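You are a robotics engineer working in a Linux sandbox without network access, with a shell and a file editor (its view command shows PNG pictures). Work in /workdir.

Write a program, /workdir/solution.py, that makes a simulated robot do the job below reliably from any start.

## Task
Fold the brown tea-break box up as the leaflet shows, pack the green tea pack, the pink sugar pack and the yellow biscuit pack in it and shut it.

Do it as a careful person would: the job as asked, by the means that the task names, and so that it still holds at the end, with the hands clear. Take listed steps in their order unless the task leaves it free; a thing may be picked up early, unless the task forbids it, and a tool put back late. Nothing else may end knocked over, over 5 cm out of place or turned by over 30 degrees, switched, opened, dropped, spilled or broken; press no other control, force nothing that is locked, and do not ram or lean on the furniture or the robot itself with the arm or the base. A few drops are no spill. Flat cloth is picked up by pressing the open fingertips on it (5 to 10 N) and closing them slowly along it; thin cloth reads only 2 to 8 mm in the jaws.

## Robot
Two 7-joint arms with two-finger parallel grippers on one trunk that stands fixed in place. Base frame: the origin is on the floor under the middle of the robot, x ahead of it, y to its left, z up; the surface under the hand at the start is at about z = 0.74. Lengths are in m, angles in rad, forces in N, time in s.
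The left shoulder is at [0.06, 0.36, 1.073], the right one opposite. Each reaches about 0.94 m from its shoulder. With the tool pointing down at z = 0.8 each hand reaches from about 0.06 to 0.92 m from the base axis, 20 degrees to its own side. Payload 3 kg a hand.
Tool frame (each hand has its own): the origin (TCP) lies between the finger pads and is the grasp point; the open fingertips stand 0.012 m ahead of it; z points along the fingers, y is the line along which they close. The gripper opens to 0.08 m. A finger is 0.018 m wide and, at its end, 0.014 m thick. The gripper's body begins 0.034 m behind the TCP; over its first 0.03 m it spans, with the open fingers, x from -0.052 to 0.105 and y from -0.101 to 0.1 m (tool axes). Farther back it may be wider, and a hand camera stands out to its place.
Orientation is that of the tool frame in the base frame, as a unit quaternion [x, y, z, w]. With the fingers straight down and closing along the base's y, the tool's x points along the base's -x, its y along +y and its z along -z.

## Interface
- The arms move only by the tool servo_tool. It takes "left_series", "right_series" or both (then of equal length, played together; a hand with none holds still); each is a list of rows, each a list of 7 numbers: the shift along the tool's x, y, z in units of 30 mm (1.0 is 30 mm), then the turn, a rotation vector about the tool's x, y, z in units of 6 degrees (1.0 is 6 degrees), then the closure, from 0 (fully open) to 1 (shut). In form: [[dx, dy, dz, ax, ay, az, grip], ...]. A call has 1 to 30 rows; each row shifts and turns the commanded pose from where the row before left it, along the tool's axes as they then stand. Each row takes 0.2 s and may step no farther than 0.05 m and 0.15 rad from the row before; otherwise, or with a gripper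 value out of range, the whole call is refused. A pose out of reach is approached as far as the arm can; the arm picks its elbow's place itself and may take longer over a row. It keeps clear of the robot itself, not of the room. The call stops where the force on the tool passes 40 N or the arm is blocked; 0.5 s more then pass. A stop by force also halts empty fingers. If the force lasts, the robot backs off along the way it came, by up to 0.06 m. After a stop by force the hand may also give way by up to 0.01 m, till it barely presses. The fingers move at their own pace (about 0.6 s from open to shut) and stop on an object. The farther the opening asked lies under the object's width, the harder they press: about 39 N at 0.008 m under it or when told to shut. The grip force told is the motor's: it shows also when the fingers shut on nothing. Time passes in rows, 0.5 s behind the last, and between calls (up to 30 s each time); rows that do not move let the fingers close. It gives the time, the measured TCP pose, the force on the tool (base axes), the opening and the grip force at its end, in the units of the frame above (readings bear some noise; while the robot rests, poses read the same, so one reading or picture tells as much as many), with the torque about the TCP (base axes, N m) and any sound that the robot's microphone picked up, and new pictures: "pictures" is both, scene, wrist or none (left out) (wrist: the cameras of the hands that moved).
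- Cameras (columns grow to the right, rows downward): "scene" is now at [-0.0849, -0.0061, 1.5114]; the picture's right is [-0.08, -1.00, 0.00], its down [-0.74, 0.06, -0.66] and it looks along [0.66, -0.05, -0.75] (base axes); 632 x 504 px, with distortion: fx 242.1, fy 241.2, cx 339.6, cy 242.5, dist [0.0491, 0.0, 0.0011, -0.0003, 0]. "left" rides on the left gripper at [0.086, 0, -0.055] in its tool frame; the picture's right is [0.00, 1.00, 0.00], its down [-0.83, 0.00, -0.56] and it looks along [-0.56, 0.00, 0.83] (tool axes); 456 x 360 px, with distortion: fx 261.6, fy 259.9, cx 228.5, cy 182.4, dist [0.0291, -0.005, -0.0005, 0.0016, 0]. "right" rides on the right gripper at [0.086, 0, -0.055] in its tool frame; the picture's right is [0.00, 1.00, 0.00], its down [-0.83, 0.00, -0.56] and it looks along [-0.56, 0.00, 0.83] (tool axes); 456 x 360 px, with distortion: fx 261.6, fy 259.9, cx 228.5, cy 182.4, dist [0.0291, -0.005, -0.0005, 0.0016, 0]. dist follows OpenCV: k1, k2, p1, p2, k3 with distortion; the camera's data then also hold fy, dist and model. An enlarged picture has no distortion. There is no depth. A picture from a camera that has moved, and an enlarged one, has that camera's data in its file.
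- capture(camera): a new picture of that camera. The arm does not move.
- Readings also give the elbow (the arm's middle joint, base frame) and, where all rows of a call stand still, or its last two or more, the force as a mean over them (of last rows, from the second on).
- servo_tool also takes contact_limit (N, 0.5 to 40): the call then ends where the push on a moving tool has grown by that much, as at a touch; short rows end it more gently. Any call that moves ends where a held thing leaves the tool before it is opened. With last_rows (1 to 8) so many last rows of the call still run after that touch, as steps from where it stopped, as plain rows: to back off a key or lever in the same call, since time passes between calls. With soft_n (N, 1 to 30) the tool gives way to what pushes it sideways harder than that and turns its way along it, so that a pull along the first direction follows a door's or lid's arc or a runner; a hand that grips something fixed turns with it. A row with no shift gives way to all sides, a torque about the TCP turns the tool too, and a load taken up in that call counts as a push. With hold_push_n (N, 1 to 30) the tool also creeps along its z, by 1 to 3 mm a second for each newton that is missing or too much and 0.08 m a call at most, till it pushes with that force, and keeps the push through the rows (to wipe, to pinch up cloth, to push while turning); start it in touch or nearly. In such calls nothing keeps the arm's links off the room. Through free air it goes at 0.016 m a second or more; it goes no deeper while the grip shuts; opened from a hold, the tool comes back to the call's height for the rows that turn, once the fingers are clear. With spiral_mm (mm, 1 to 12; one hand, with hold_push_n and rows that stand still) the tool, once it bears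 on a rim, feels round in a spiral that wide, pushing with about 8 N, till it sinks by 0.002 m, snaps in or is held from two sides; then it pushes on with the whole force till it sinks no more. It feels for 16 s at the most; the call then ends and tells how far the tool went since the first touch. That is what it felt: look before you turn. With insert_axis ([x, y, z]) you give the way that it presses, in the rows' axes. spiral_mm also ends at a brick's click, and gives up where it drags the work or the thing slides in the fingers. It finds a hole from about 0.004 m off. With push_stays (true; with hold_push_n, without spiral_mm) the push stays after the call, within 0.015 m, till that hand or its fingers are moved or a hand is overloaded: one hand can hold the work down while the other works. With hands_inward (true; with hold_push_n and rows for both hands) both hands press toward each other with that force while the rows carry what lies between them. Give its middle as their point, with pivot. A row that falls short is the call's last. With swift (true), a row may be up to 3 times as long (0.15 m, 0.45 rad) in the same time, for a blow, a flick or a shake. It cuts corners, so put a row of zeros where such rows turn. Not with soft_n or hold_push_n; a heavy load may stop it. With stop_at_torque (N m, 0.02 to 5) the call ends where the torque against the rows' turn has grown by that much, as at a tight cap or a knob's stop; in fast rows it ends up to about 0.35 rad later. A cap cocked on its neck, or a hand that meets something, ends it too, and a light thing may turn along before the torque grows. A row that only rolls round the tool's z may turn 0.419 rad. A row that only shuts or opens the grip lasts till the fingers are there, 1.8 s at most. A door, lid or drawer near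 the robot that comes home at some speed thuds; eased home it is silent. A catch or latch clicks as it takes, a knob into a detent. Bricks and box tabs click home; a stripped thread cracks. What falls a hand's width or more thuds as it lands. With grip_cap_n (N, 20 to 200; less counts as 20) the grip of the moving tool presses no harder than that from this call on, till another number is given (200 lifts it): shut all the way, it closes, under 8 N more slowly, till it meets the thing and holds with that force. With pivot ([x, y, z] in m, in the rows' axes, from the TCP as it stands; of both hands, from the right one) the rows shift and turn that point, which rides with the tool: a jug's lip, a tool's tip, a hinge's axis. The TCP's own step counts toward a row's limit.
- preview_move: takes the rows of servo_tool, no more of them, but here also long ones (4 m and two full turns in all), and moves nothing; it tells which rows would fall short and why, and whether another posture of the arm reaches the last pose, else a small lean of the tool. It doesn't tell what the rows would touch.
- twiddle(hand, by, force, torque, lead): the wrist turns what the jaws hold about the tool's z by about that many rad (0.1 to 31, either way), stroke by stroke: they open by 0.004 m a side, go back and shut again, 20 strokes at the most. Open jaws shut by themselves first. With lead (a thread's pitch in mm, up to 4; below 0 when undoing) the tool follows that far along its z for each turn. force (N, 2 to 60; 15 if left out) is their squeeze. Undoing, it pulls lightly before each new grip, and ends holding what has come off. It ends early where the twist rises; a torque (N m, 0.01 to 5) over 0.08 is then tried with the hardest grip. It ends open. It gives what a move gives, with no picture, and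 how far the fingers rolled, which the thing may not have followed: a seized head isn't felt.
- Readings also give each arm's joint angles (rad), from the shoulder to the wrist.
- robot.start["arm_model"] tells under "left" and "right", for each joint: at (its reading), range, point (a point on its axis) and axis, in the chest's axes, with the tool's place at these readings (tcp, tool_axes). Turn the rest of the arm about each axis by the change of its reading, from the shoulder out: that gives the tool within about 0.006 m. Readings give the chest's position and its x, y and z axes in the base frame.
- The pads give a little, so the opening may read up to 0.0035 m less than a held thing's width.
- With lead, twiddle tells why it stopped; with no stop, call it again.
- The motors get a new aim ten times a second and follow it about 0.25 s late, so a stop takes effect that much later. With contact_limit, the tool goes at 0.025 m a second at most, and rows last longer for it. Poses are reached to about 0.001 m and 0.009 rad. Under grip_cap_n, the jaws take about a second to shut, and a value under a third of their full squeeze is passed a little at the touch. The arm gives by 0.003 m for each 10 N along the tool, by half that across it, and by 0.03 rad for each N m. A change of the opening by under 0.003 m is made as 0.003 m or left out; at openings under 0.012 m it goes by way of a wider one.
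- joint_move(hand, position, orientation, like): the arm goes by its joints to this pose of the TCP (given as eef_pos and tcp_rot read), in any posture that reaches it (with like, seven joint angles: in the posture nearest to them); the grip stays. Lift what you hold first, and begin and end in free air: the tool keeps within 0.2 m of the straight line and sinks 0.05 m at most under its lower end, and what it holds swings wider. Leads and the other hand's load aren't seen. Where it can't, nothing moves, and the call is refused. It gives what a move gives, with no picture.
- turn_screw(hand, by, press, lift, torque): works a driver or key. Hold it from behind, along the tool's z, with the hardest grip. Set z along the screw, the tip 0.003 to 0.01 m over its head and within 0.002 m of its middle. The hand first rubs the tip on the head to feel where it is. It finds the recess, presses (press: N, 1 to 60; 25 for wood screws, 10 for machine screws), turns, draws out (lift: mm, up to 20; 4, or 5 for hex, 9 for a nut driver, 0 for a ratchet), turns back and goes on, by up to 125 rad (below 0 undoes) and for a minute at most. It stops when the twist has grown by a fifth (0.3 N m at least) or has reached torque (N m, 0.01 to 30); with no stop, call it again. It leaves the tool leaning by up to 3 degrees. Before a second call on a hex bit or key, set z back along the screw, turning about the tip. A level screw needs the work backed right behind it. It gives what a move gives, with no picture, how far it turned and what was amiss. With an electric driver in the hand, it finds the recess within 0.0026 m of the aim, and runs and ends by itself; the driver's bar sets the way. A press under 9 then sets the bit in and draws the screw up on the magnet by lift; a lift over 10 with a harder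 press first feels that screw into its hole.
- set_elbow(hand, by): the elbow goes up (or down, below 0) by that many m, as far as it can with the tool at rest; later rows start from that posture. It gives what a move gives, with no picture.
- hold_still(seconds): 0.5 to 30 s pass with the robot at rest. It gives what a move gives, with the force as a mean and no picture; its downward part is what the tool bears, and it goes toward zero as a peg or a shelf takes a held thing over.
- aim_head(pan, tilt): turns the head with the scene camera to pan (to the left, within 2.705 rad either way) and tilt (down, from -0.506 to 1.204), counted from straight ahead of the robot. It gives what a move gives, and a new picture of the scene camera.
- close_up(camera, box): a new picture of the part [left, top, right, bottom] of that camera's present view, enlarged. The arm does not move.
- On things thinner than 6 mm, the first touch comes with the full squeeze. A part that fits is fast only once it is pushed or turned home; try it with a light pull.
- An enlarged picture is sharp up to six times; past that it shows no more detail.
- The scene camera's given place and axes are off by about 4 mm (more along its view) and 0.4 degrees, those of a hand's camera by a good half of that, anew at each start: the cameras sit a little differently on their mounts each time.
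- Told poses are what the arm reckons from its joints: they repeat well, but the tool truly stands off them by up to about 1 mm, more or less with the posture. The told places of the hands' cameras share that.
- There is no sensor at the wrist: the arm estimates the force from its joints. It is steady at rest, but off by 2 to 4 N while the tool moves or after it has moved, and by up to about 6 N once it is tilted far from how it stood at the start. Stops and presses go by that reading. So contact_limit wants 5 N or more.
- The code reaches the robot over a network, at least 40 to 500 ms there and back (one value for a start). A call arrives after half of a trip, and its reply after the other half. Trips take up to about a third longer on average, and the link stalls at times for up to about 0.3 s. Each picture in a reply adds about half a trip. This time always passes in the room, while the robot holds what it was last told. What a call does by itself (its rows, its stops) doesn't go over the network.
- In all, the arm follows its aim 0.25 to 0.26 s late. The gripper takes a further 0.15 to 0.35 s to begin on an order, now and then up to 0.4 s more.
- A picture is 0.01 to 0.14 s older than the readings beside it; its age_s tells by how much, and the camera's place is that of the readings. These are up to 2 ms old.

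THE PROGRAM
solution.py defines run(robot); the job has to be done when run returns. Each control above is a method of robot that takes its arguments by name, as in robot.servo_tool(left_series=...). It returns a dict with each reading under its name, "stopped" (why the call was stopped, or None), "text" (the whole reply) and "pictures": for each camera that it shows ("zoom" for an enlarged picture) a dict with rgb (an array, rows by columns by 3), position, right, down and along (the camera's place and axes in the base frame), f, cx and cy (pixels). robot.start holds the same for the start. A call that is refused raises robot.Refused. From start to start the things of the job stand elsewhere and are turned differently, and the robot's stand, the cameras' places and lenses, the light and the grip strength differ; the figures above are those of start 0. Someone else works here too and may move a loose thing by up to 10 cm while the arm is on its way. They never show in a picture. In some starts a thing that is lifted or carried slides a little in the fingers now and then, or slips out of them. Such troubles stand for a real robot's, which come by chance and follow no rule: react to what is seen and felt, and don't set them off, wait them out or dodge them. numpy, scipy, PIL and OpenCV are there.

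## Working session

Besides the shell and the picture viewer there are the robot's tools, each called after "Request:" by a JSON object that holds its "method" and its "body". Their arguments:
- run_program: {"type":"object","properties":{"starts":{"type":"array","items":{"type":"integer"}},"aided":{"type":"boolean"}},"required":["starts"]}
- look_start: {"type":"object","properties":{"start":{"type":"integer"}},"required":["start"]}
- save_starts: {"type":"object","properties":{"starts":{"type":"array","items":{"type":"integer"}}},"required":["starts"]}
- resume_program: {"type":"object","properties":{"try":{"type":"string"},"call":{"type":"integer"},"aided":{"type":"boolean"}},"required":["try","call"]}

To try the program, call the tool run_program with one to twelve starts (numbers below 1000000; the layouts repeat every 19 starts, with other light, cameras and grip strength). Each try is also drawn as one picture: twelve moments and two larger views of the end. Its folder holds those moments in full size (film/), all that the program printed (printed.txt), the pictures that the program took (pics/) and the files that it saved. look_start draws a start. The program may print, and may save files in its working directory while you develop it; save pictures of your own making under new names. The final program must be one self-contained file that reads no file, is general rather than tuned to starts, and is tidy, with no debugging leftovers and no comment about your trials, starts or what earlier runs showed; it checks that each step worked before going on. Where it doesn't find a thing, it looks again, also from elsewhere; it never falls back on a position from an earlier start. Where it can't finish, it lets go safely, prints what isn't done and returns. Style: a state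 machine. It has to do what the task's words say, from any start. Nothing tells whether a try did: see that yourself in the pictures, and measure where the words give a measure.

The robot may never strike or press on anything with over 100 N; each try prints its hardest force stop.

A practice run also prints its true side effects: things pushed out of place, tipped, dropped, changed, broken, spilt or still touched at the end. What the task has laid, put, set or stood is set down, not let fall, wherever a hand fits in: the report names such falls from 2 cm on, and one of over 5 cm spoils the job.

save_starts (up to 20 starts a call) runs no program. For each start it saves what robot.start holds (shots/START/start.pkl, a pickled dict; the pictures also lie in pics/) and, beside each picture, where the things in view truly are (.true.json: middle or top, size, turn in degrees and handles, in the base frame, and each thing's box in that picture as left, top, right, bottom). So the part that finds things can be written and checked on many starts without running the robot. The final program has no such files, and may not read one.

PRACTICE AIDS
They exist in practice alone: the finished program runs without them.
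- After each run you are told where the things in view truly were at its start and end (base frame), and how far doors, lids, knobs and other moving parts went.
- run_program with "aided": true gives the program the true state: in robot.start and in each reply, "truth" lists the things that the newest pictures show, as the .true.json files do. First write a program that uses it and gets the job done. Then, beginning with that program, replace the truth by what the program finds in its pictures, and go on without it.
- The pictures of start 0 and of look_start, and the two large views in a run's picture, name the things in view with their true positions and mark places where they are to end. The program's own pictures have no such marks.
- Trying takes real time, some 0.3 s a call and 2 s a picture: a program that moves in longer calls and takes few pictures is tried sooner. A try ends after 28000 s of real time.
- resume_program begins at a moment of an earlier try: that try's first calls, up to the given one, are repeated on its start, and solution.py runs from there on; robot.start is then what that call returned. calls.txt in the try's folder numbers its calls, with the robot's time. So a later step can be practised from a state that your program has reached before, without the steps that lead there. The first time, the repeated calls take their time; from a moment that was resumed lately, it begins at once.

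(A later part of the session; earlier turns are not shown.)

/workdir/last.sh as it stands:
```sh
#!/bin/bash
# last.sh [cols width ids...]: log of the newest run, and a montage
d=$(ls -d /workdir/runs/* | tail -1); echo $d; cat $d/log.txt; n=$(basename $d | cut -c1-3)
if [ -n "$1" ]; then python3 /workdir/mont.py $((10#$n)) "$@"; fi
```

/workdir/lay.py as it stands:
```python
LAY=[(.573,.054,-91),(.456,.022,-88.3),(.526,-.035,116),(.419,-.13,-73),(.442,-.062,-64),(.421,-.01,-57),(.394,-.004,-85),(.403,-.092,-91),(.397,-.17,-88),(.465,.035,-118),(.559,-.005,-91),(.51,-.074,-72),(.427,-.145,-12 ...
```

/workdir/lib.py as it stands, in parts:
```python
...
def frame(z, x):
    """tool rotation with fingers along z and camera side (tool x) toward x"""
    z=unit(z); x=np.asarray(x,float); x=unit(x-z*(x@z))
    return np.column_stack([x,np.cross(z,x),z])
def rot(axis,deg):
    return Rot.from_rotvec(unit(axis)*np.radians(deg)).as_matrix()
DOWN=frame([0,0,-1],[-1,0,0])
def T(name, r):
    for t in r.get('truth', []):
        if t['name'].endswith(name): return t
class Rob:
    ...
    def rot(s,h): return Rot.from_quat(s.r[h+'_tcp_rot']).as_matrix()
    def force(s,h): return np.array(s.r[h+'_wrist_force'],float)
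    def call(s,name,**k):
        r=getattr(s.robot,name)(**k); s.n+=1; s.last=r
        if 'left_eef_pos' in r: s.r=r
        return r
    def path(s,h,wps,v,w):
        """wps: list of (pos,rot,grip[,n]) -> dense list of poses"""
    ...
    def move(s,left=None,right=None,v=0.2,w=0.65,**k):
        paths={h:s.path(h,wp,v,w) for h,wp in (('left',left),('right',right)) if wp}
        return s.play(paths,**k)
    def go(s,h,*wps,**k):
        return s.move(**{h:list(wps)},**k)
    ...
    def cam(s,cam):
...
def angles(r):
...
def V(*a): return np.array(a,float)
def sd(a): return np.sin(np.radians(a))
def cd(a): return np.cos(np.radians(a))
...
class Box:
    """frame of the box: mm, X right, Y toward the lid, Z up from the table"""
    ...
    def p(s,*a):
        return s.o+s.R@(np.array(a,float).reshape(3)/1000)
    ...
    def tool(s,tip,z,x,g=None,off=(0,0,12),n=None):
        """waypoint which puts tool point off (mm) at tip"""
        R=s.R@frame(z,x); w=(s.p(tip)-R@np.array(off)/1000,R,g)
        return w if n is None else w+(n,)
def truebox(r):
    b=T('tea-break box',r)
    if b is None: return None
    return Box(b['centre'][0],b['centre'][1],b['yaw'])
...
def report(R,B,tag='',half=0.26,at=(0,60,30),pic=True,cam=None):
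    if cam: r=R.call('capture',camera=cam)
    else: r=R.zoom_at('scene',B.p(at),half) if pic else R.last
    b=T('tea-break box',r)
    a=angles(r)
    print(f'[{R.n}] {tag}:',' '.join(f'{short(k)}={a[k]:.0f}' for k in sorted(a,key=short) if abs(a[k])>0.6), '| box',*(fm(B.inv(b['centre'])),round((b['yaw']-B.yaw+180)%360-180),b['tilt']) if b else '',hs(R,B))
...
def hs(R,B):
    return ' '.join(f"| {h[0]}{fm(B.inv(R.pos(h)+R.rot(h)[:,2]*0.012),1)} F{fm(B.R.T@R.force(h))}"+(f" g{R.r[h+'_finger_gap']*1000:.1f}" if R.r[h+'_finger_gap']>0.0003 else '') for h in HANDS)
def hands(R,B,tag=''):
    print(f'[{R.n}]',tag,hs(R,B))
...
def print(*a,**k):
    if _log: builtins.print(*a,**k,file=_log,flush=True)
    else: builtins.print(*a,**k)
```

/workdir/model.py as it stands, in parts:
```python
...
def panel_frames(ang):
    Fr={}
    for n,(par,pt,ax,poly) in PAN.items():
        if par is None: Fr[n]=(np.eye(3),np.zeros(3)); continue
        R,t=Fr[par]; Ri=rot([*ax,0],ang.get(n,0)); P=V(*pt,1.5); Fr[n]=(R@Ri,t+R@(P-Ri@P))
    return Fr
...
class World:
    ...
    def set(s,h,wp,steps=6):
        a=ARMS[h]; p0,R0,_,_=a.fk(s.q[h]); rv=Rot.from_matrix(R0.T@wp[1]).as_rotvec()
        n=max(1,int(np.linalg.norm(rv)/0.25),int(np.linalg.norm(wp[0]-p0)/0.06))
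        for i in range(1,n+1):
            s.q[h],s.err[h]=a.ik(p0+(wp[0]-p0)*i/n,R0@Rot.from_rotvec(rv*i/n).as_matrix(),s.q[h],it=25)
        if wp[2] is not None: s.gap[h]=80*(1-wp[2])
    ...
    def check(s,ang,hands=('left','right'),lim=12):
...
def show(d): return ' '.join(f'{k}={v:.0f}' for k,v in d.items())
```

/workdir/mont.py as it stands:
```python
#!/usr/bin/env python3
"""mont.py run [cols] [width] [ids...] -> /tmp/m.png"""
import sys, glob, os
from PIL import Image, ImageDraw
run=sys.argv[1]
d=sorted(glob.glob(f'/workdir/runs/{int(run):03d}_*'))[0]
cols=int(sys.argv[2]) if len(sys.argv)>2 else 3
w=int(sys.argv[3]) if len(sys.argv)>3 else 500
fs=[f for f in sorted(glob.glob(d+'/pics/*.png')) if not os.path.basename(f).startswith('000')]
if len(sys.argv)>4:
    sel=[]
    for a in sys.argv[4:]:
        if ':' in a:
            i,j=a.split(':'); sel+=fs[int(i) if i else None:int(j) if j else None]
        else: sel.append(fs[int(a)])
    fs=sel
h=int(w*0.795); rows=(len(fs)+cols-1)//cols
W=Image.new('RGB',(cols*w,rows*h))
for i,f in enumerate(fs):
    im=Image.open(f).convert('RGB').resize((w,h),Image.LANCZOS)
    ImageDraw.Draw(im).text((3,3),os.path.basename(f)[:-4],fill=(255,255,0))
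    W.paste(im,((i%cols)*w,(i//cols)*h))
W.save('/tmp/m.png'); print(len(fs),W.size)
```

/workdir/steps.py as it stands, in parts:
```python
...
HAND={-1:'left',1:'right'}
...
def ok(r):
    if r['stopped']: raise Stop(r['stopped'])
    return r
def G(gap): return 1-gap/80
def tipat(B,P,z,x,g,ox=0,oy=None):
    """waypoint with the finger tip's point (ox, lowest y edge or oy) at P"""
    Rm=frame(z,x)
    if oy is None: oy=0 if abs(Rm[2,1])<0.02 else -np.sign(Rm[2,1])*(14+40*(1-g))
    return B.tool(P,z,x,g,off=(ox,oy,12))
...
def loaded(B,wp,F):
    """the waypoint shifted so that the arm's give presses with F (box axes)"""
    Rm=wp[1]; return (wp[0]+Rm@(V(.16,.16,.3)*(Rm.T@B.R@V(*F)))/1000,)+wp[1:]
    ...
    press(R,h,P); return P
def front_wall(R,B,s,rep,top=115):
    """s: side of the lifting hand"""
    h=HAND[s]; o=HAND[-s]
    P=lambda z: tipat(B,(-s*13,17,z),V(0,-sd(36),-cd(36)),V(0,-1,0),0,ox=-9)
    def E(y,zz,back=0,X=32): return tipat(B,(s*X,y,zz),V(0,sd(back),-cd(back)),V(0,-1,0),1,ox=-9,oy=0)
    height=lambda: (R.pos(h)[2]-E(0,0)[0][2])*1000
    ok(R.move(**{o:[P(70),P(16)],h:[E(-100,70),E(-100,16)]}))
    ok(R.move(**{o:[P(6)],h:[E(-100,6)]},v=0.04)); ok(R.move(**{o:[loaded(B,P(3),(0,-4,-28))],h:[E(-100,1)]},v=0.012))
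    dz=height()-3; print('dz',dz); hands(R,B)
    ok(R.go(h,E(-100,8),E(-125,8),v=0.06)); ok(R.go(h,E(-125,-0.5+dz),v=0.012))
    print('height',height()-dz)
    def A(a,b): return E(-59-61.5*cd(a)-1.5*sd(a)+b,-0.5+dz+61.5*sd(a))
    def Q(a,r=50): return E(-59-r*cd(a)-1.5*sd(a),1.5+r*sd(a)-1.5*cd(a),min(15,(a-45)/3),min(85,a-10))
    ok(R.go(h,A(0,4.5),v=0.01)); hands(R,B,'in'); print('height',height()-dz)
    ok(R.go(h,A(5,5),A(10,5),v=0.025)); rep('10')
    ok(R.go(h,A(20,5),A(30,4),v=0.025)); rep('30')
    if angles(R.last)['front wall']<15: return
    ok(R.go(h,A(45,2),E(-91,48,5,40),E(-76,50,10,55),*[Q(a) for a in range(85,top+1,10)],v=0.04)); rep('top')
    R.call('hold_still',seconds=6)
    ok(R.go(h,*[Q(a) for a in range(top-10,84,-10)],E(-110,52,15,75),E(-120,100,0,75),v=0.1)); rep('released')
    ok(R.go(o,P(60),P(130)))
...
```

Request:
{"method": "run_program", "body": {"starts": [1], "aided": true}}

```text
start 1: the program ran to its end; ended at 16 s after 12 calls; force stops 0; side effects: tea mailer is still touched; picture: runs/027_start1/film.png
truly, at the start (base frame, m): brown tea-break box middle [0.456, 0.022, 0.741], turned -88.0 degrees; green tea pack middle [0.764, 0.262, 0.749], turned 165.0 degrees; brown tea-break box inside top [0.46, 0.022, 0.743], turned -88.0 degrees; pink sugar pack middle [0.527, -0.311, 0.748], turned -104.0 degrees; yellow biscuit pack middle [0.62, -0.225, 0.749], turned 92.0 degrees; brown tea-break box right lid wing middle [0.639, -0.088, 0.741], turned to 0.0 degrees (shut 90.0, open 0.0); brown tea-break box right inner wall middle [0.462, -0.182, 0.741], turned to 0.0 degrees (shut 90.0, open 0.0); brown tea-break box right back ear middle [0.549, -0.102, 0.741], turned to 0.0 degrees (shut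 90.0, open 0.0); brown tea-break box left back ear middle [0.541, 0.15, 0.741], turned to 0.0 degrees (shut 90.0, open 0.0); brown tea-break box right wall top middle [0.461, -0.148, 0.741], turned to 0.0 degrees (shut 90.0, open 0.0); brown tea-break box left lid wing middle [0.633, 0.142, 0.741], turned to 0.0 degrees (shut 90.0, open 0.0); brown tea-break box left outer wall middle [0.452, 0.157, 0.741], turned to -0.0 degrees (shut 90.0, open 0.0); brown tea-break box left wall top middle [0.451, 0.191, 0.741], turned to 0.0 degrees (shut 90.0, open 0.0); brown tea-break box back wall middle [0.547, 0.024, 0.741], turned to -0.0 degrees (shut 90.0, open 0.0); brown tea-break box right outer wall middle [0.46, -0.113, 0.741], turned to -0.0 degrees (shut 90.0, open 0.0); brown tea-break box left inner wall middle [0.45, 0.226, 0.741], turned to 0.0 degrees (shut 90.0, open 0.0)
truly, at the end (base frame, m): brown tea-break box middle [0.458, 0.021, 0.741], turned -88.0 degrees; green tea pack middle [0.764, 0.262, 0.749], turned 165.0 degrees; brown tea-break box inside top [0.462, 0.021, 0.743], turned -88.0 degrees; pink sugar pack middle [0.527, -0.311, 0.748], turned -104.0 degrees; yellow biscuit pack middle [0.62, -0.225, 0.749], turned 92.0 degrees; brown tea-break box back wall middle [0.549, 0.024, 0.741], turned to 0.0 degrees (shut 90.0, open 0.0); brown tea-break box front wall middle [0.368, 0.018, 0.742], turned to 1.0 degrees (shut 90.0, open 0.0); brown tea-break box left outer wall middle [0.453, 0.156, 0.741], turned to 0.0 degrees (shut 90.0, open 0.0); brown tea-break box left back ear middle [0.543, 0.15, 0.742], turned to 0.0 degrees (shut 90.0, open 0.0); brown tea-break box right outer wall middle [0.463, -0.114, 0.742], turned to 0.0 degrees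 (shut 90.0, open 0.0); brown tea-break box left front ear middle [0.364, 0.144, 0.742], turned to 0.0 degrees (shut 90.0, open 0.0); brown tea-break box right back ear middle [0.552, -0.102, 0.742], turned to 0.0 degrees (shut 90.0, open 0.0); brown tea-break box left wall top middle [0.452, 0.191, 0.742], turned to -0.0 degrees (shut 90.0, open 0.0); brown tea-break box lid middle [0.638, 0.028, 0.741], turned to -0.0 degrees (shut 90.0, open 0.0); brown tea-break box right front ear middle [0.374, -0.108, 0.742], turned to 0.0 degrees (shut 90.0, open 0.0); brown tea-break box right wall top middle [0.465, -0.149, 0.742], turned to -0.0 degrees (shut 90.0, open 0.0)
truly, parts that move: brown tea-break box right lid wing turns from 90 (shut) to 0 (open) degrees: 0 at the start, 0 to 0 on the way, 0 at the end; brown tea-break box right inner wall turns from 90 (shut) to 0 (open) degrees: 0 at the start, 0 to 0 on the way, 0 at the end; brown tea-break box right back ear turns from 90 (shut) to 0 (open) degrees: 0 at the start, 0 to 0 on the way, 0 at the end; brown tea-break box left back ear turns from 90 (shut) to 0 (open) degrees: 0 at the start, 0 to 0 on the way, 0 at the end; brown tea-break box right wall top turns from 90 (shut) to 0 (open) degrees: 0 at the start, 0 to 0 on the way, -0 at the end; brown tea-break box left lid wing turns from 90 (shut) to 0 (open) degrees: 0 at the start, 0 to 0 on the way, 0 at the end; brown tea-break box left outer wall turns from 90 (shut) to 0 (open) degrees: -0 at the start, -0 to -0 on the way, 0 at the end; brown tea-break box left wall top turns from 90 (shut) to 0 (open) degrees: 0 at the start, 0 to 0 on the way, -0 at the end
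```

```bash
cd /workdir; ./last.sh 2 500
```

```text
/workdir/runs/027_start1
dz 0.3999999999999586
[3]  | l(-12.8,9.5,8.0) F(-5,-4,22) g79.9 | r(31.4,-109.5,3.4) F(1,0,5)
height -0.4999999999999476
[6] in | l(-12.3,10.6,7.9) F(-3,-0,19) g79.9 | r(32.1,-128.9,-0.3) F(2,-12,4)
height -0.6999999999999256
[8] 10: F=1 | box (1,2,1) 0 0 | l(-12.1,11.1,7.9) F(-3,1,18) g79.9 | r(31.6,-124.3,10.9) F(0,0,1)
[10] 30: F=1 | box (1,2,1) 0 0 | l(-12.1,11.1,7.9) F(-3,1,19) g79.9 | r(31.5,-118.2,30.6) F(-1,-2,0)
[12] end: F=1 | box (1,2,1) 0 0 | l(-12.1,11.0,7.9) F(-4,0,19) g79.9 | r(301.9,-17.3,197.9) F(1,-0,1)
3 (1000, 794)
```

```bash
cd /workdir; cat > solution.py <<'E'
import sys; sys.path.insert(0,'/workdir')
from steps import *
def run(robot):
    R=Rob(robot); R.cam('scene')
    B=Box(.456,.022,-88)
    def E(y,zz,back=0,X=32): return tipat(B,(X,y,zz),V(0,sd(back),-cd(back)),V(0,-1,0),1,ox=-9,oy=0)
    R.cmd['right']=E(-120.5+4.5,-0.1)[:2]
    def rep(tag):
        r=R.call('capture',camera='right'); t=T('front wall',r); b=T('tea-break box',r)
        print(tag,t and (t['now'],t['centre']),b and b['centre'],hs(R,B))
    rep('0')
    for z in (1,2,3,4,5,7,9):
        R.go('right',E(-116,z),v=0.005); rep(z)
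E
```

```text
(no output)
```

Request:
{"method": "resume_program", "body": {"try": "027_start1", "call": 6, "aided": true}}

```text
start 1: the program ran to its end; ended at 17 s after 15 calls; force stops 0; side effects: tea mailer is still touched; picture: runs/028_start1/film.png
truly, at the start (base frame, m): brown tea-break box middle [0.456, 0.022, 0.741], turned -88.0 degrees; green tea pack middle [0.764, 0.262, 0.749], turned 165.0 degrees; brown tea-break box inside top [0.46, 0.022, 0.743], turned -88.0 degrees; pink sugar pack middle [0.527, -0.311, 0.748], turned -104.0 degrees; yellow biscuit pack middle [0.62, -0.225, 0.749], turned 92.0 degrees; brown tea-break box right lid wing middle [0.639, -0.088, 0.741], turned to 0.0 degrees (shut 90.0, open 0.0); brown tea-break box right inner wall middle [0.462, -0.182, 0.741], turned to 0.0 degrees (shut 90.0, open 0.0); brown tea-break box right back ear middle [0.549, -0.102, 0.741], turned to 0.0 degrees (shut 90.0, open 0.0); brown tea-break box left back ear middle [0.541, 0.15, 0.741], turned to 0.0 degrees (shut 90.0, open 0.0); brown tea-break box right wall top middle [0.461, -0.148, 0.741], turned to 0.0 degrees (shut 90.0, open 0.0); brown tea-break box left lid wing middle [0.633, 0.142, 0.741], turned to 0.0 degrees (shut 90.0, open 0.0); brown tea-break box left outer wall middle [0.452, 0.157, 0.741], turned to -0.0 degrees (shut 90.0, open 0.0); brown tea-break box left wall top middle [0.451, 0.191, 0.741], turned to 0.0 degrees (shut 90.0, open 0.0); brown tea-break box back wall middle [0.547, 0.024, 0.741], turned to -0.0 degrees (shut 90.0, open 0.0); brown tea-break box right outer wall middle [0.46, -0.113, 0.741], turned to -0.0 degrees (shut 90.0, open 0.0); brown tea-break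 box left inner wall middle [0.45, 0.226, 0.741], turned to 0.0 degrees (shut 90.0, open 0.0)
truly, at the end (base frame, m): brown tea-break box middle [0.458, 0.021, 0.741], turned -88.0 degrees; green tea pack middle [0.764, 0.262, 0.749], turned 165.0 degrees; brown tea-break box inside top [0.462, 0.021, 0.743], turned -88.0 degrees; pink sugar pack middle [0.527, -0.311, 0.748], turned -104.0 degrees; yellow biscuit pack middle [0.62, -0.225, 0.749], turned 92.0 degrees; brown tea-break box front wall middle [0.368, 0.018, 0.742], turned to 0.7 degrees (shut 90.0, open 0.0); brown tea-break box back wall middle [0.549, 0.024, 0.741], turned to 0.0 degrees (shut 90.0, open 0.0); brown tea-break box right front ear middle [0.374, -0.108, 0.742], turned to 0.0 degrees (shut 90.0, open 0.0); brown tea-break box left outer wall middle [0.453, 0.156, 0.741], turned to 0.0 degrees (shut 90.0, open 0.0); brown tea-break box left back ear middle [0.543, 0.15, 0.742], turned to 0.0 degrees (shut 90.0, open 0.0); brown tea-break box right outer wall middle [0.463, -0.114, 0.742], turned to 0.0 degrees (shut 90.0, open 0.0); brown tea-break box left front ear middle [0.364, 0.144, 0.742], turned to 0.0 degrees (shut 90.0, open 0.0); brown tea-break box right back ear middle [0.552, -0.102, 0.742], turned to 0.0 degrees (shut 90.0, open 0.0); brown tea-break box left wall top middle [0.452, 0.191, 0.742], turned to -0.0 degrees (shut 90.0, open 0.0); brown tea-break box lid middle [0.638, 0.028, 0.742], turned to -0.0 degrees (shut 90.0, open 0.0); brown tea-break box right wall top middle [0.465, -0.149, 0.742], turned to -0.0 degrees (shut 90.0, open 0.0)
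truly, parts that move: brown tea-break box right lid wing turns from 90 (shut) to 0 (open) degrees: 0 at the start, 0 to 0 on the way, 0 at the end; brown tea-break box right inner wall turns from 90 (shut) to 0 (open) degrees: 0 at the start, 0 to 0 on the way, 0 at the end; brown tea-break box right back ear turns from 90 (shut) to 0 (open) degrees: 0 at the start, 0 to 0 on the way, 0 at the end; brown tea-break box left back ear turns from 90 (shut) to 0 (open) degrees: 0 at the start, 0 to 0 on the way, 0 at the end; brown tea-break box right wall top turns from 90 (shut) to 0 (open) degrees: 0 at the start, 0 to 0 on the way, -0 at the end; brown tea-break box left lid wing turns from 90 (shut) to 0 (open) degrees: 0 at the start, 0 to 0 on the way, 0 at the end; brown tea-break box left outer wall turns from 90 (shut) to 0 (open) degrees: -0 at the start, -0 to -0 on the way, 0 at the end; brown tea-break box left wall top turns from 90 (shut) to 0 (open) degrees: 0 at the start, 0 to 0 on the way, -0 at the end
```

```bash
cd /workdir; ./last.sh 2 500 0 3
```

```text
/workdir/runs/028_start1
0 (-0.0, [0.368, 0.018, 0.741]) [0.458, 0.021, 0.741] | l(-12.3,10.7,8.1) F(-3,-0,19) g79.9 | r(32.0,-128.9,0.0) F(2,-12,4)
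1 (0.0, [0.368, 0.018, 0.742]) [0.458, 0.021, 0.741] | l(-12.2,10.9,8.1) F(-3,1,19) g79.9 | r(32.2,-128.8,0.0) F(1,-11,2)
2 (0.7, [0.368, 0.018, 0.742]) [0.458, 0.021, 0.741] | l(-12.2,11.2,8.1) F(-3,1,18) g79.9 | r(32.6,-128.3,0.7) F(0,-10,-0)
3 (1.6, [0.368, 0.018, 0.742]) [0.458, 0.021, 0.741] | l(-12.2,11.2,8.1) F(-3,1,19) g79.9 | r(32.7,-128.4,2.0) F(-0,-9,-1)
4 (2.4, [0.368, 0.018, 0.743]) [0.458, 0.021, 0.741] | l(-12.2,11.2,8.1) F(-3,1,18) g79.9 | r(32.7,-128.4,2.6) F(0,-9,-1)
5 (3.2, [0.368, 0.018, 0.743]) [0.458, 0.021, 0.741] | l(-12.2,11.2,8.1) F(-3,1,19) g79.9 | r(32.6,-128.2,3.6) F(1,-9,-1)
7 (3.9, [0.368, 0.018, 0.744]) [0.458, 0.021, 0.741] | l(-12.2,11.2,8.1) F(-3,1,18) g79.9 | r(32.4,-128.1,5.6) F(1,-9,-1)
9 (0.7, [0.368, 0.018, 0.742]) [0.458, 0.021, 0.741] | l(-12.2,11.2,8.1) F(-3,1,19) g79.9 | r(31.6,-125.0,9.0) F(0,-2,-0)
2 (1000, 397)
```

```bash
cd /workdir
python3 - <<'E'
s=open('model.py').read()
s=s.replace("if par is None: Fr[n]=(np.eye(3),np.zeros(3)); continue","if par is None: Ri=rot([-1,0,0],ang.get('tilt',0)); Fr[n]=(Ri,V(0,59,1.5)-Ri@V(0,59,1.5)); continue")
open('model.py','w').write(s)
E
cat > t.py <<'E'
from model import *
from lay import LAY
from steps import G
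def side(B,h): return int(np.sign(B.R[1,0])*(1 if h=='left' else -1))
def brief(d): return show({a:b for a,b in d.items() if 'flare' not in a and 'tip' not in a and 'cw-L' not in a and 'cw-table' not in a})
import sys
cam=int(sys.argv[1])
for k,L in enumerate(LAY):
    B=Box(*L); txt=''; fw=np.sign(B.R[0,1])
    for pin,lift in (('left','right'),('right','left')):
        if (pin=='left')!=(L[1]+B.R[1,1]*-0.12>-0.05): continue
        sp=side(B,pin); W=World(B); l=32 if fw>0 else 5
        W.set(pin,B.tool((sp*20,97,0),V(0,-sd(l),-cd(l)),V(0,-fw,0),0,off=(-9,0,12)))
        txt+='  | '+pin[0]
        for a,gap,back,dz in ((0,80,3,0),(35,60,8,0),(62,40,15,-8),(62,3,22,-18)):
            z=V(0,sd(back),-cd(back)); x=V(-sp*cam,0,0); ys=np.sign(frame(z,x)[1,1])
            W.set(lift,B.tool((-sp*50,59-180*cd(a),180*sd(a)+dz),z,x,G(gap),off=(0,-ys*gap/2,12)))
            txt+=' ['+brief(W.check({'tilt':a,'B':a,'F':4}))+']'
    print(k,L[2],txt)
E
python3 t.py 1; python3 t.py -1 | head -8
```

```text
0 -91   | l [AA=69] [AA=42 LR.arm-body=29] [AA=21 LR.arm-body=-17] [AA=48 LR.arm-body=2]
1 -88.3   | l [AA=107] [AA=84] [AA=53 LR.arm-body=-10] [AA=87 LR.arm-body=18]
2 116   | l [AA=10] [AA=54] [AA=82 LR.arm-body=20] [AA=103]
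3 -73   | r [AA=88] [AA=63] [AA=31 LR.body-arm=-11] [AA=68 LR.body-arm=23]
4 -64   | r [AA=81] [AA=43] [AA=15 LR.body-arm=-23] [AA=50 LR.body-arm=11]
5 -57   | r [AA=68] [AA=38] [AA=10 LR.body-arm=-28] [AA=45 LR.body-arm=7]
6 -85   | l [AA=109] [AA=96] [AA=67 LR.arm-body=-10] [AA=98 LR.arm-body=18]
7 -91   | r [AA=111] [AA=90] [AA=57 LR.body-arm=-9] [AA=93 LR.body-arm=19]
8 -88   | r [AA=107] [AA=83] [AA=50 LR.body-arm=-4] [AA=91 LR.body-arm=24]
9 -118   | l [AA=71] [AA=28] [AA=-0 LR.arm-body=-27] [AA=34 LR.arm-body=4]
10 -91   | l [AA=74] [AA=58 LR.arm-body=29] [AA=33 LR.arm-body=-11] [AA=57 LR.arm-body=13]
11 -72   | r [AA=70] [AA=29] [AA=3 LR.body-arm=-33] [AA=38 LR.body-arm=1]
12 -127   | r [AA=109] [AA=97] [AA=69 LR.body-arm=-10] [AA=99 LR.body-arm=18]
13 -61   | r [AA=78] [AA=38] [AA=12 LR.body-arm=-28] [AA=47 LR.body-arm=4]
14 -85   | l [AA=110] [AA=92] [AA=58 LR.arm-body=-10] [AA=93 LR.arm-body=19]
15 -99   | l [AA=96] [AA=66] [AA=40 LR.arm-body=-10] [AA=72 LR.arm-body=16]
16 42   | r [AA=-32] [AA=50] [AA=44 LR.body-arm=20] [AA=38]
17 -92   | l [AA=107] [AA=93] [AA=59 LR.arm-body=-10] [AA=94 LR.arm-body=18]
18 -106   | l [AA=14 l.j2=14 l.IKERR=17] [AA=-2 LR.arm-body=0 l.j2=14 l.IKERR=17] [AA=-15 LR.arm-body=-32 l.j2=14 l.IKERR=17] [AA=-3 LR.arm-body=-25 l.j2=14 l.IKERR=17]
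0 -91   | l [AA=69 r.j7=13] [AA=40 LR.arm-body=29 r.j7=12] [AA=21 LR.arm-body=-17 r.j7=14] [AA=33 LR.arm-body=2]
1 -88.3   | l [AA=108] [AA=84 r.j7=14] [AA=53 LR.arm-body=-10] [AA=87 LR.arm-body=18]
2 116   | l [AA=16] [AA=61] [AA=78 LR.arm-body=21] [AA=89]
3 -73   | r [AA=102 l.j7=1 l.IKERR=25] [AA=63 l.j7=1 l.IKERR=27] [AA=31 LR.body-arm=-8 l.j7=1 l.IKERR=15] [AA=72 LR.body-arm=24 l.j7=1 l.IKERR=36]
4 -64   | r [AA=85 l.j7=1 l.IKERR=32] [AA=43 l.j7=1 l.IKERR=37] [AA=15 LR.body-arm=-18 l.j7=1 l.IKERR=23] [AA=50 LR.body-arm=19 l.j7=1 l.IKERR=47]
5 -57   | r [AA=80 l.j7=1 l.IKERR=50] [AA=38 l.j7=1 l.IKERR=58] [AA=10 LR.body-arm=-17 l.j7=1 l.IKERR=40] [AA=46 LR.body-arm=16 l.j7=1 l.IKERR=68]
6 -85   | l [AA=109] [AA=96] [AA=67 LR.arm-body=-10] [AA=98 LR.arm-body=18]
7 -91   | r [AA=111 l.j7=11] [AA=90 l.j7=9] [AA=57 LR.body-arm=-9 l.j7=11] [AA=93 LR.body-arm=19 l.j7=11]
```

```bash
cd /workdir; python3 - <<'E'
s=open('steps.py').read()
a=s.index("def front_wall")
s=s[:a]+'''def jaw(B,P,z,x,gap,side,depth=0):
    """waypoint that puts the pad of the finger lying toward side at P, depth mm above its end"""
    ys=np.sign(frame(z,x)[:,1]@side)
    return B.tool(P,z,x,G(gap),off=(0,ys*gap/2,12-depth))
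def back(a): return V(0,sd(a),-cd(a))
def up(wp,d): return (wp[0]+Z*d/1000,)+wp[1:]
def front_wall(R,B,s,rep):
    """s: side of the lifting hand"""
    h=HAND[s]; o=HAND[-s]
    P=lambda z: tipat(B,(-s*20,97,z),back(-32),V(0,-1,0),0,ox=-9)
    def E(y,z,lean=3,gap=80,depth=0,X=45): return jaw(B,(s*X,y,z),back(lean),V(s,0,0),gap,V(0,-1,0),depth)
    def A(a,b,**k): return E(59-179.5*cd(a)+b,179.5*sd(a),**k)
    ok(R.move(**{o:[P(70),P(16)],h:[E(-126,70),E(-126,14)]}))
    ok(R.move(**{o:[P(6)],h:[E(-126,4)]},v=0.04)); ok(R.move(**{o:[loaded(B,P(3),(0,-4,-28))],h:[E(-126,-0.5)]},v=0.012)); hands(R,B)
    ok(R.go(h,A(0,4),v=0.012)); hands(R,B,'in')
    ok(R.go(h,A(2,4.5),A(5,5),v=0.025)); rep('5')
    ok(R.go(h,A(10,5),A(20,5,lean=6),v=0.04)); rep('20')
    if R.force(h)@B.R[:,1]>-1.5 and angles(R.last).get('back wall',0)<5: return
    ok(R.go(h,A(30,3,lean=10,gap=70,X=55,depth=3),A(38,1,lean=13,gap=55,X=65,depth=10),A(45,0,lean=15,gap=40,X=70,depth=20),v=0.05)); rep('45')
    ok(R.go(h,*[A(45,0,lean=15,gap=g,X=70,depth=20)+(2,) for g in (32,24,16,8,0)],A(45,0,lean=15,gap=0,X=70,depth=20)+(3,))); rep('gripped')
def wallgrip(B,s,X,a,r,g,lean=0,hand=None):
    """TCP on the front wall's mid plane at angle a, r from the hinge"""
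    Rw=rot([-1,0,0],a-90); Rh=rot([-1,0,0],(a if hand is None else hand)-90)
    return B.tool(V(X,-59,1.5)+Rw@V(0,0,r),Rh@V(-s*sd(lean),0,-cd(lean)),Rh@V(s,0,0),g,off=(0,0,0))
'''
open('steps.py','w').write(s)
E
cat > solution.py <<'E'
import sys; sys.path.insert(0,'/workdir')
from steps import *
def run(robot):
    R=Rob(robot); R.cam('scene')
    B=truebox(robot.start)
    def rep(tag): report(R,B,tag,cam='right')
    front_wall(R,B,1,rep)
E
```

```text
(no output)
```

Request:
{"method": "run_program", "body": {"starts": [1], "aided": true}}

```text
start 1: the program ran to its end; ended at 17 s after 12 calls; force stops 0; side effects: tea mailer front is still touched; tea mailer back is still touched; picture: runs/029_start1/film.png
truly, at the start (base frame, m): brown tea-break box middle [0.456, 0.022, 0.741], turned -88.0 degrees; green tea pack middle [0.764, 0.262, 0.749], turned 165.0 degrees; brown tea-break box inside top [0.46, 0.022, 0.743], turned -88.0 degrees; pink sugar pack middle [0.527, -0.311, 0.748], turned -104.0 degrees; yellow biscuit pack middle [0.62, -0.225, 0.749], turned 92.0 degrees; brown tea-break box right lid wing middle [0.639, -0.088, 0.741], turned to 0.0 degrees (shut 90.0, open 0.0); brown tea-break box right inner wall middle [0.462, -0.182, 0.741], turned to 0.0 degrees (shut 90.0, open 0.0); brown tea-break box right back ear middle [0.549, -0.102, 0.741], turned to 0.0 degrees (shut 90.0, open 0.0); brown tea-break box left back ear middle [0.541, 0.15, 0.741], turned to 0.0 degrees (shut 90.0, open 0.0); brown tea-break box right wall top middle [0.461, -0.148, 0.741], turned to 0.0 degrees (shut 90.0, open 0.0); brown tea-break box left lid wing middle [0.633, 0.142, 0.741], turned to 0.0 degrees (shut 90.0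, open 0.0); brown tea-break box left outer wall middle [0.452, 0.157, 0.741], turned to -0.0 degrees (shut 90.0, open 0.0); brown tea-break box left wall top middle [0.451, 0.191, 0.741], turned to 0.0 degrees (shut 90.0, open 0.0); brown tea-break box back wall middle [0.547, 0.024, 0.741], turned to -0.0 degrees (shut 90.0, open 0.0); brown tea-break box right outer wall middle [0.46, -0.113, 0.741], turned to -0.0 degrees (shut 90.0, open 0.0); brown tea-break box left inner wall middle [0.45, 0.226, 0.741], turned to 0.0 degrees (shut 90.0, open 0.0)
truly, at the end (base frame, m): brown tea-break box middle [0.471, 0.017, 0.777], turned -86.0 degrees; green tea pack middle [0.764, 0.262, 0.749], turned 165.0 degrees; brown tea-break box inside top [0.475, 0.017, 0.776], turned -86.0 degrees; yellow biscuit pack middle [0.62, -0.225, 0.749], turned 92.0 degrees; brown tea-break box back wall middle [0.55, 0.023, 0.742], turned to 36.2 degrees (shut 90.0, open 0.0); brown tea-break box front wall middle [0.405, 0.013, 0.837], turned to 16.6 degrees (shut 90.0, open 0.0); brown tea-break box right front ear middle [0.415, -0.113, 0.837], turned to 0.0 degrees (shut 90.0, open 0.0); brown tea-break box lid middle [0.639, 0.029, 0.742], turned to 0.5 degrees (shut 90.0, open 0.0); brown tea-break box left back ear middle [0.54, 0.148, 0.742], turned to 0.1 degrees (shut 90.0, open 0.0); brown tea-break box left lid wing middle [0.632, 0.144, 0.742], turned to 0.2 degrees (shut 90.0, open 0.0); brown tea-break box right outer wall middle [0.481, -0.117, 0.778], turned to 1.0 degrees (shut 90.0, open 0.0); brown tea-break box left outer wall middle [0.463, 0.152, 0.778], turned to 1.1 degrees (shut 90.0, open 0.0); brown tea-break box right back ear middle [0.557, -0.103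, 0.742], turned to 0.2 degrees (shut 90.0, open 0.0); brown tea-break box right wall top middle [0.484, -0.152, 0.778], turned to -0.0 degrees (shut 90.0, open 0.0); brown tea-break box right lid wing middle [0.647, -0.086, 0.742], turned to 0.1 degrees (shut 90.0, open 0.0); brown tea-break box left wall top middle [0.461, 0.187, 0.778], turned to -0.0 degrees (shut 90.0, open 0.0)
truly, parts that move: brown tea-break box right lid wing turns from 90 (shut) to 0 (open) degrees: 0 at the start, 0 to 0.1 on the way, 0.1 at the end; brown tea-break box right inner wall turns from 90 (shut) to 0 (open) degrees: 0 at the start, 0 to 0 on the way, 0 at the end; brown tea-break box right back ear turns from 90 (shut) to 0 (open) degrees: 0 at the start, 0 to 0.2 on the way, 0.2 at the end; brown tea-break box left back ear turns from 90 (shut) to 0 (open) degrees: 0 at the start, 0 to 0.1 on the way, 0.1 at the end; brown tea-break box right wall top turns from 90 (shut) to 0 (open) degrees: 0 at the start, 0 to 0 on the way, -0 at the end; brown tea-break box left lid wing turns from 90 (shut) to 0 (open) degrees: 0 at the start, 0 to 0.2 on the way, 0.2 at the end; brown tea-break box left outer wall turns from 90 (shut) to 0 (open) degrees: -0 at the start, -0 to 1.4 on the way, 1.1 at the end; brown tea-break box left wall top turns from 90 (shut) to 0 (open) degrees: 0 at the start, 0 to 0 on the way, -0 at the end
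```

```bash
cd /workdir; ./last.sh 2 500
```

```text
/workdir/runs/029_start1
[3]  | l(-20.1,88.6,7.4) F(-3,-3,19) g79.9 | r(45.3,-86.3,1.8) F(1,-1,0) g79.9
[4] in | l(-19.9,89.8,7.7) F(-3,-0,17) g79.9 | r(45.4,-80.3,2.0) F(2,-9,1) g79.9
[6] 5: B=4 F=1 | box (1,2,6) 0 5 | l(-20.0,90.4,7.4) F(-2,1,16) g79.9 | r(45.7,-78.8,17.0) F(3,-9,-2) g79.9
[8] 20: B=17 F=7 | box (1,5,19) 0 17 | l(-20.0,90.7,7.5) F(-2,2,16) g79.9 | r(45.7,-68.8,65.2) F(3,-9,2) g79.9
[10] 45: B=39 F=7 lO=1 rO=1 | box (5,20,39) 2 39 | l(-19.0,90.9,7.6) F(-0,3,16) g79.9 | r(68.2,-45.3,114.7) F(-4,-7,3) g41.0
[12] gripped: B=36 F=17 lO=1 rO=1 | box (6,15,37) 2 37 | l(-17.9,88.3,7.6) F(-0,-4,19) g79.9 | r(69.6,-60.2,107.9) F(-3,5,1) g8.3
4 (1000, 794)
```

View /tmp/m.png

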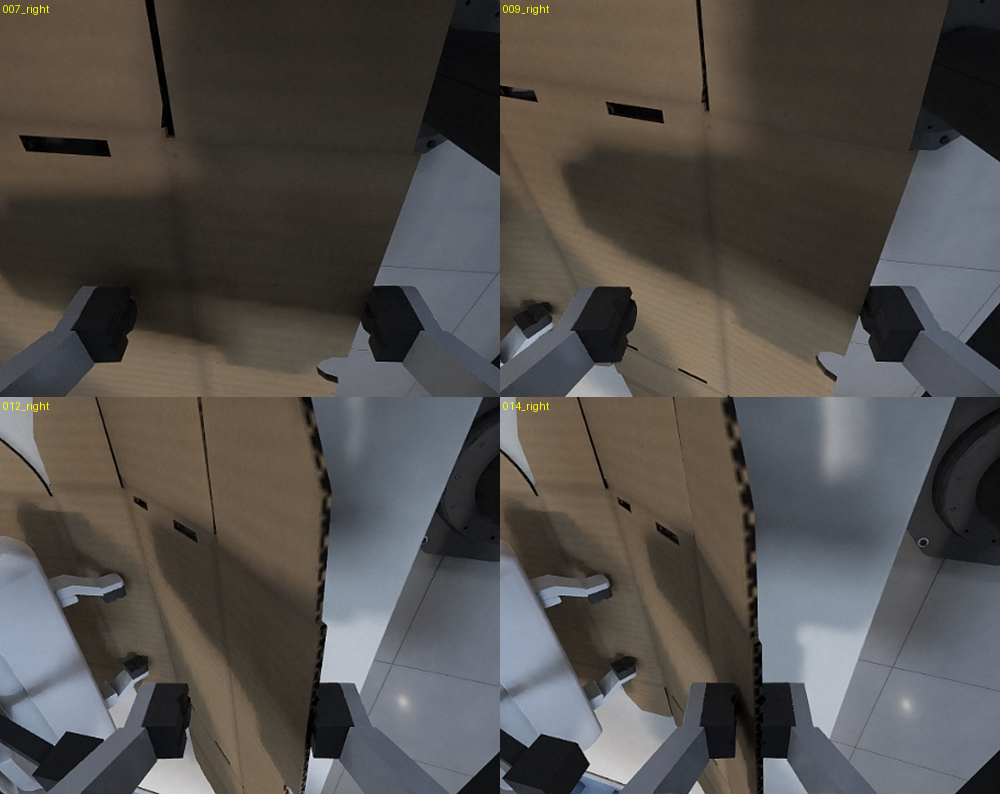

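```bash
cd /workdir/runs; grep -l "B=8[01]" */log.txt; cat 022_start1/solution.py | tail -22; cat 022_start1/log.txt | cut -c1-200
```

```text
022_start1/log.txt
def run(robot):
    R=Rob(robot); R.cam('scene')
    B=Box(.456,.021,-89)
    n=unit([0.34,0.94,0]); t=V(n[1],-n[0],0); Z=V(0,0,1)
    def P(z): return B.tool((0,-15,z),V(0,0,-1),V(0,-1,0),0)
    def P2(z): return B.tool((-222,0,z),V(sd(15),0,-cd(15)),V(-1,0,0),0,off=(9,0,12))
    def E(a,b,dz=0,r=158.5):
        e=V(120,59+r*cd(a)+1.5*sd(a),1.0+r*sd(a)+dz)-b*n
        return B.tool(e,-sd(22)*t-cd(22)*Z,t,1,off=(9,14,12))
    def rep(tag): report(R,B,tag,cam='left')
    R.sync(); R.go('left',P(15),v=0.03); R.go('left',P(40),P2(40),P2(8)); R.go('left',P2(-3),v=0.03)
    def G(a): return E(a,3,r=np.interp(a,[50,90],[158.5,145]))
    a0=24
    for A,hold in ((95,0),(95,5),(95,30),(125,0),(125,30),(155,0),(155,30)):
        R.go('right',E(a0,-12),v=0.1); R.go('right',G(a0),v=0.03)
        R.go('right',*[G(a) for a in range(a0+5,A+1,5)],G(A),v=0.15)
        if R.last['stopped']: return
        rep(f'{A}')
        if hold: R.call('hold_still',seconds=hold); rep(f'{A} hold {hold}')
        R.go('right',*[G(a) for a in range(A,60,-5)],E(55,-15),E(40,-20),E(25,-20),v=0.2); rep('released')
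        a0=int(angles(R.last).get('back wall',a0))
    R.call('hold_still',seconds=30); rep('later')
  STOPPED: stopped in row 15 (left hand): the force on the tool passed its limit at 42 N (the readings are from after the stop); the commanded pose is now the me
[7] 95: L=8 rLw=7 | box (1,1,2) 1 0 | l(-214.0,1.0,5.1) F(-4,-1,17) g79.6 | r(116.7,62.2,148.4) F(1,0,0)
[9] released: rLw=1 | box (1,1,2) 1 0 | l(-214.0,1.0,5.1) F(-4,-2,18) g79.9 | r(124.3,238.1,70.6) F(-0,0,2)
[13] 95: L=6 rLw=5 | box (1,1,2) 1 0 | l(-213.8,1.0,5.1) F(-3,-2,18) g79.9 | r(116.0,61.9,148.4) F(0,0,1)
[15] 95 hold 5: L=6 rLw=5 | box (1,1,2) 1 0 | l(-213.8,1.0,5.1) F(-3,-1,18) g79.9 | r(116.1,62.0,148.5) F(0,-0,1)
[17] released:  | box (1,1,2) 1 0 | l(-213.8,1.0,5.1) F(-3,-1,18) g79.9 | r(124.2,239.0,70.7) F(-0,-1,2)
[21] 95: L=5 rLw=4 | box (1,1,2) 1 0 | l(-213.7,1.0,5.1) F(-3,-2,18) g79.9 | r(116.4,62.5,148.1) F(1,0,2)
[23] 95 hold 30: L=5 rLw=4 | box (1,1,2) 0 0 | l(-213.6,1.0,5.1) F(-3,-1,18) g79.9 | r(116.1,62.4,148.2) F(0,-0,2)
[25] released:  | box (1,1,2) 0 0 | l(-213.6,1.0,5.1) F(-3,-1,18) g79.9 | r(124.0,239.1,70.5) F(1,-1,3)
[29] 125: L=5 rLw=4 | box (1,-0,2) 0 0 | l(-213.6,1.2,5.2) F(-2,-1,18) g79.9 | r(116.5,-8.2,122.7) F(1,-0,2)
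[31] released: rLw=-2 | box (1,-0,2) 0 0 | l(-213.6,1.2,5.2) F(-2,-2,18) g79.9 | r(124.5,239.0,70.9) F(0,0,2)
[35] 125: L=5 rLw=3 | box (1,-1,2) 0 0 | l(-213.5,1.2,5.2) F(-2,-2,18) g79.9 | r(116.6,-8.4,122.3) F(2,0,1)
[37] 125 hold 30: L=5 rLw=3 | box (1,-1,2) 0 0 | l(-213.4,1.2,5.2) F(-2,-1,18) g79.9 | r(116.4,-8.3,122.6) F(2,-0,2)
[39] released: L=-2 rLw=-2 | box (1,-1,2) 0 0 | l(-213.4,1.2,5.2) F(-1,-2,18) g79.9 | r(124.7,239.1,70.3) F(1,-1,2)
[43] 155: L=25 lBe=-5 rBe=-5 rLw=13 | box (1,-3,2) 0 0 | l(-213.1,1.0,5.2) F(-2,-2,18) g79.9 | r(116.7,-57.2,64.5) F(-1,2,3)
[45] released: B=76 L=9 lBe=-1 lFe=1 rBe=-1 rLw=2 | box (1,-3,2) 0 0 | l(-213.1,1.0,5.2) F(-2,-1,17) g79.9 | r(124.7,238.6,69.8) F(-0,-1,2)
[49] 155: L=26 lBe=-4 rBe=-5 rLw=11 | box (2,-4,2) -1 0 | l(-212.8,0.7,5.1) F(-1,-2,19) g79.9 | r(117.0,-57.3,65.0) F(1,1,3)
[51] 155 hold 30: L=25 lBe=-7 rBe=-7 rLw=10 | box (2,-4,2) -1 0 | l(-212.8,0.8,5.1) F(-1,-2,18) g79.9 | r(116.9,-57.5,65.1) F(1,-0,3)
[53] released: B=81 L=11 lBe=-1 lFe=1 rBe=-1 rLw=2 | box (2,-4,2) -1 0 | l(-212.8,0.8,5.1) F(-1,-2,19) g79.9 | r(125.3,239.3,70.7) F(-0,-2,1)
[55] later: B=81 L=11 lBe=-1 lFe=1 rBe=-1 rLw=1 | box (2,-4,2) -1 0 | l(-212.8,0.8,5.1) F(-1,-2,18) g79.9 | r(125.4,239.1,70.7) F(0,-2,1)
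```

```bash
cd /workdir; python3 - <<'E'
s=open('steps.py').read()
s=s.replace("(0,-4,-28)","(0,-4,-33)").replace("ok(R.go(h,A(0,4),v=0.012)); hands(R,B,'in')","ok(R.go(h,A(0,3.5),v=0.012)); hands(R,B,'in')")
a=s.index("    ok(R.go(h,A(2,4.5)"); b=s.index("def wallgrip")
s=s[:a]+'''    ok(R.go(h,A(2,4),A(5,4),v=0.025)); ok(R.go(h,A(10,4),A(20,3.5,lean=6),v=0.04))
    ok(R.go(h,A(30,2,lean=10,gap=70,X=50),A(38,0,lean=13,gap=55,X=55,depth=3),A(46,-1,lean=16,gap=40,X=60,depth=12),A(46,-1,lean=18,gap=30,X=60,depth=24),v=0.05)); rep('45')
    K=lambda g: A(46,-1,lean=18,gap=g,X=60,depth=24)
    ok(R.go(h,*[K(g)+(2,) for g in (22,14,6,0)])); rep('closed')
    ok(R.go(o,P(10),v=0.02)); ok(R.go(o,P(70),(B.p(-s*240,40,200),DOWN,0))); rep('unpinned')
    def D(t,a):
        w=wallgrip(B,s,60,a,53,1); return (w[0]+B.R@V(0,118*(1-cd(t)),118*sd(t))/1000,)+w[1:]
    ok(R.go(h,D(35,75),D(25,82),D(15,88),D(4,90),v=0.08)); rep('down')
    R.go(h,up(D(0,90),-6),contact_limit=6); rep('touch')
'''+s[b:]
open('steps.py','w').write(s)
E
cat > solution.py <<'E'
import sys; sys.path.insert(0,'/workdir')
from steps import *
def run(robot):
    R=Rob(robot); R.cam('scene')
    B=truebox(robot.start)
    def rep(tag): report(R,B,tag,cam='right'); print('    grip',R.r['right_grip_force'])
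    front_wall(R,B,1,rep)
    report(R,B,'end')
E
```

```text
(no output)
```

Request:
{"method": "run_program", "body": {"starts": [1], "aided": true}}

```text
start 1: the program ran to its end; ended at 24 s after 18 calls; force stops 0; side effects: none; picture: runs/030_start1/film.png
truly, at the start (base frame, m): brown tea-break box middle [0.456, 0.022, 0.741], turned -88.0 degrees; green tea pack middle [0.764, 0.262, 0.749], turned 165.0 degrees; brown tea-break box inside top [0.46, 0.022, 0.743], turned -88.0 degrees; pink sugar pack middle [0.527, -0.311, 0.748], turned -104.0 degrees; yellow biscuit pack middle [0.62, -0.225, 0.749], turned 92.0 degrees; brown tea-break box right lid wing middle [0.639, -0.088, 0.741], turned to 0.0 degrees (shut 90.0, open 0.0); brown tea-break box right inner wall middle [0.462, -0.182, 0.741], turned to 0.0 degrees (shut 90.0, open 0.0); brown tea-break box right back ear middle [0.549, -0.102, 0.741], turned to 0.0 degrees (shut 90.0, open 0.0); brown tea-break box left back ear middle [0.541, 0.15, 0.741], turned to 0.0 degrees (shut 90.0, open 0.0); brown tea-break box right wall top middle [0.461, -0.148, 0.741], turned to 0.0 degrees (shut 90.0, open 0.0); brown tea-break box left lid wing middle [0.633, 0.142, 0.741], turned to 0.0 degrees (shut 90.0, open 0.0); brown tea-break box left outer wall middle [0.452, 0.157, 0.741], turned to -0.0 degrees (shut 90.0, open 0.0); brown tea-break box left wall top middle [0.451, 0.191, 0.741], turned to 0.0 degrees (shut 90.0, open 0.0); brown tea-break box back wall middle [0.547, 0.024, 0.741], turned to -0.0 degrees (shut 90.0, open 0.0); brown tea-break box right outer wall middle [0.46, -0.113, 0.741], turned to -0.0 degrees (shut 90.0, open 0.0); brown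 tea-break box left inner wall middle [0.45, 0.226, 0.741], turned to 0.0 degrees (shut 90.0, open 0.0)
truly, at the end (base frame, m): brown tea-break box middle [0.457, 0.021, 0.745], turned -88.0 degrees; green tea pack middle [0.764, 0.262, 0.749], turned 165.0 degrees; brown tea-break box inside top [0.461, 0.021, 0.746], turned -88.0 degrees; pink sugar pack middle [0.527, -0.311, 0.748], turned -104.0 degrees; yellow biscuit pack middle [0.62, -0.225, 0.749], turned 92.0 degrees; brown tea-break box front wall middle [0.367, 0.018, 0.75], turned to 0.1 degrees (shut 90.0, open 0.0); brown tea-break box right front ear middle [0.372, -0.108, 0.75], turned to 0.0 degrees (shut 90.0, open 0.0); brown tea-break box right outer wall middle [0.461, -0.114, 0.745], turned to 0.2 degrees (shut 90.0, open 0.0); brown tea-break box right wall top middle [0.462, -0.149, 0.745], turned to -0.0 degrees (shut 90.0, open 0.0); brown tea-break box right inner wall middle [0.463, -0.183, 0.745], turned to -0.0 degrees (shut 90.0, open 0.0); brown tea-break box back wall middle [0.547, 0.024, 0.742], turned to 3.4 degrees (shut 90.0, open 0.0); brown tea-break box right back ear middle [0.55, -0.102, 0.742], turned to 0.1 degrees (shut 90.0, open 0.0); brown tea-break box left front ear middle [0.364, 0.145, 0.75], turned to 0.0 degrees (shut 90.0, open 0.0); brown tea-break box left inner wall middle [0.45, 0.225, 0.745], turned to -0.0 degrees (shut 90.0, open 0.0); brown tea-break box left outer wall middle [0.452, 0.156, 0.745], turned to 0.3 degrees (shut 90.0, open 0.0); brown tea-break box left wall top middle [0.451, 0.191, 0.745], turned to -0.0 degrees (shut 90.0, open 0.0)
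truly, parts that move: brown tea-break box right lid wing turns from 90 (shut) to 0 (open) degrees: 0 at the start, 0 to 0.1 on the way, 0.1 at the end; brown tea-break box right inner wall turns from 90 (shut) to 0 (open) degrees: 0 at the start, 0 to 0 on the way, -0 at the end; brown tea-break box right back ear turns from 90 (shut) to 0 (open) degrees: 0 at the start, 0 to 0.1 on the way, 0.1 at the end; brown tea-break box left back ear turns from 90 (shut) to 0 (open) degrees: 0 at the start, 0 to 0.1 on the way, 0.1 at the end; brown tea-break box right wall top turns from 90 (shut) to 0 (open) degrees: 0 at the start, 0 to 0 on the way, -0 at the end; brown tea-break box left lid wing turns from 90 (shut) to 0 (open) degrees: 0 at the start, 0 to 0.2 on the way, 0.2 at the end; brown tea-break box left outer wall turns from 90 (shut) to 0 (open) degrees: -0 at the start, -0 to 0.4 on the way, 0.3 at the end; brown tea-break box left wall top turns from 90 (shut) to 0 (open) degrees: 0 at the start, 0 to 0 on the way, -0 at the end
```

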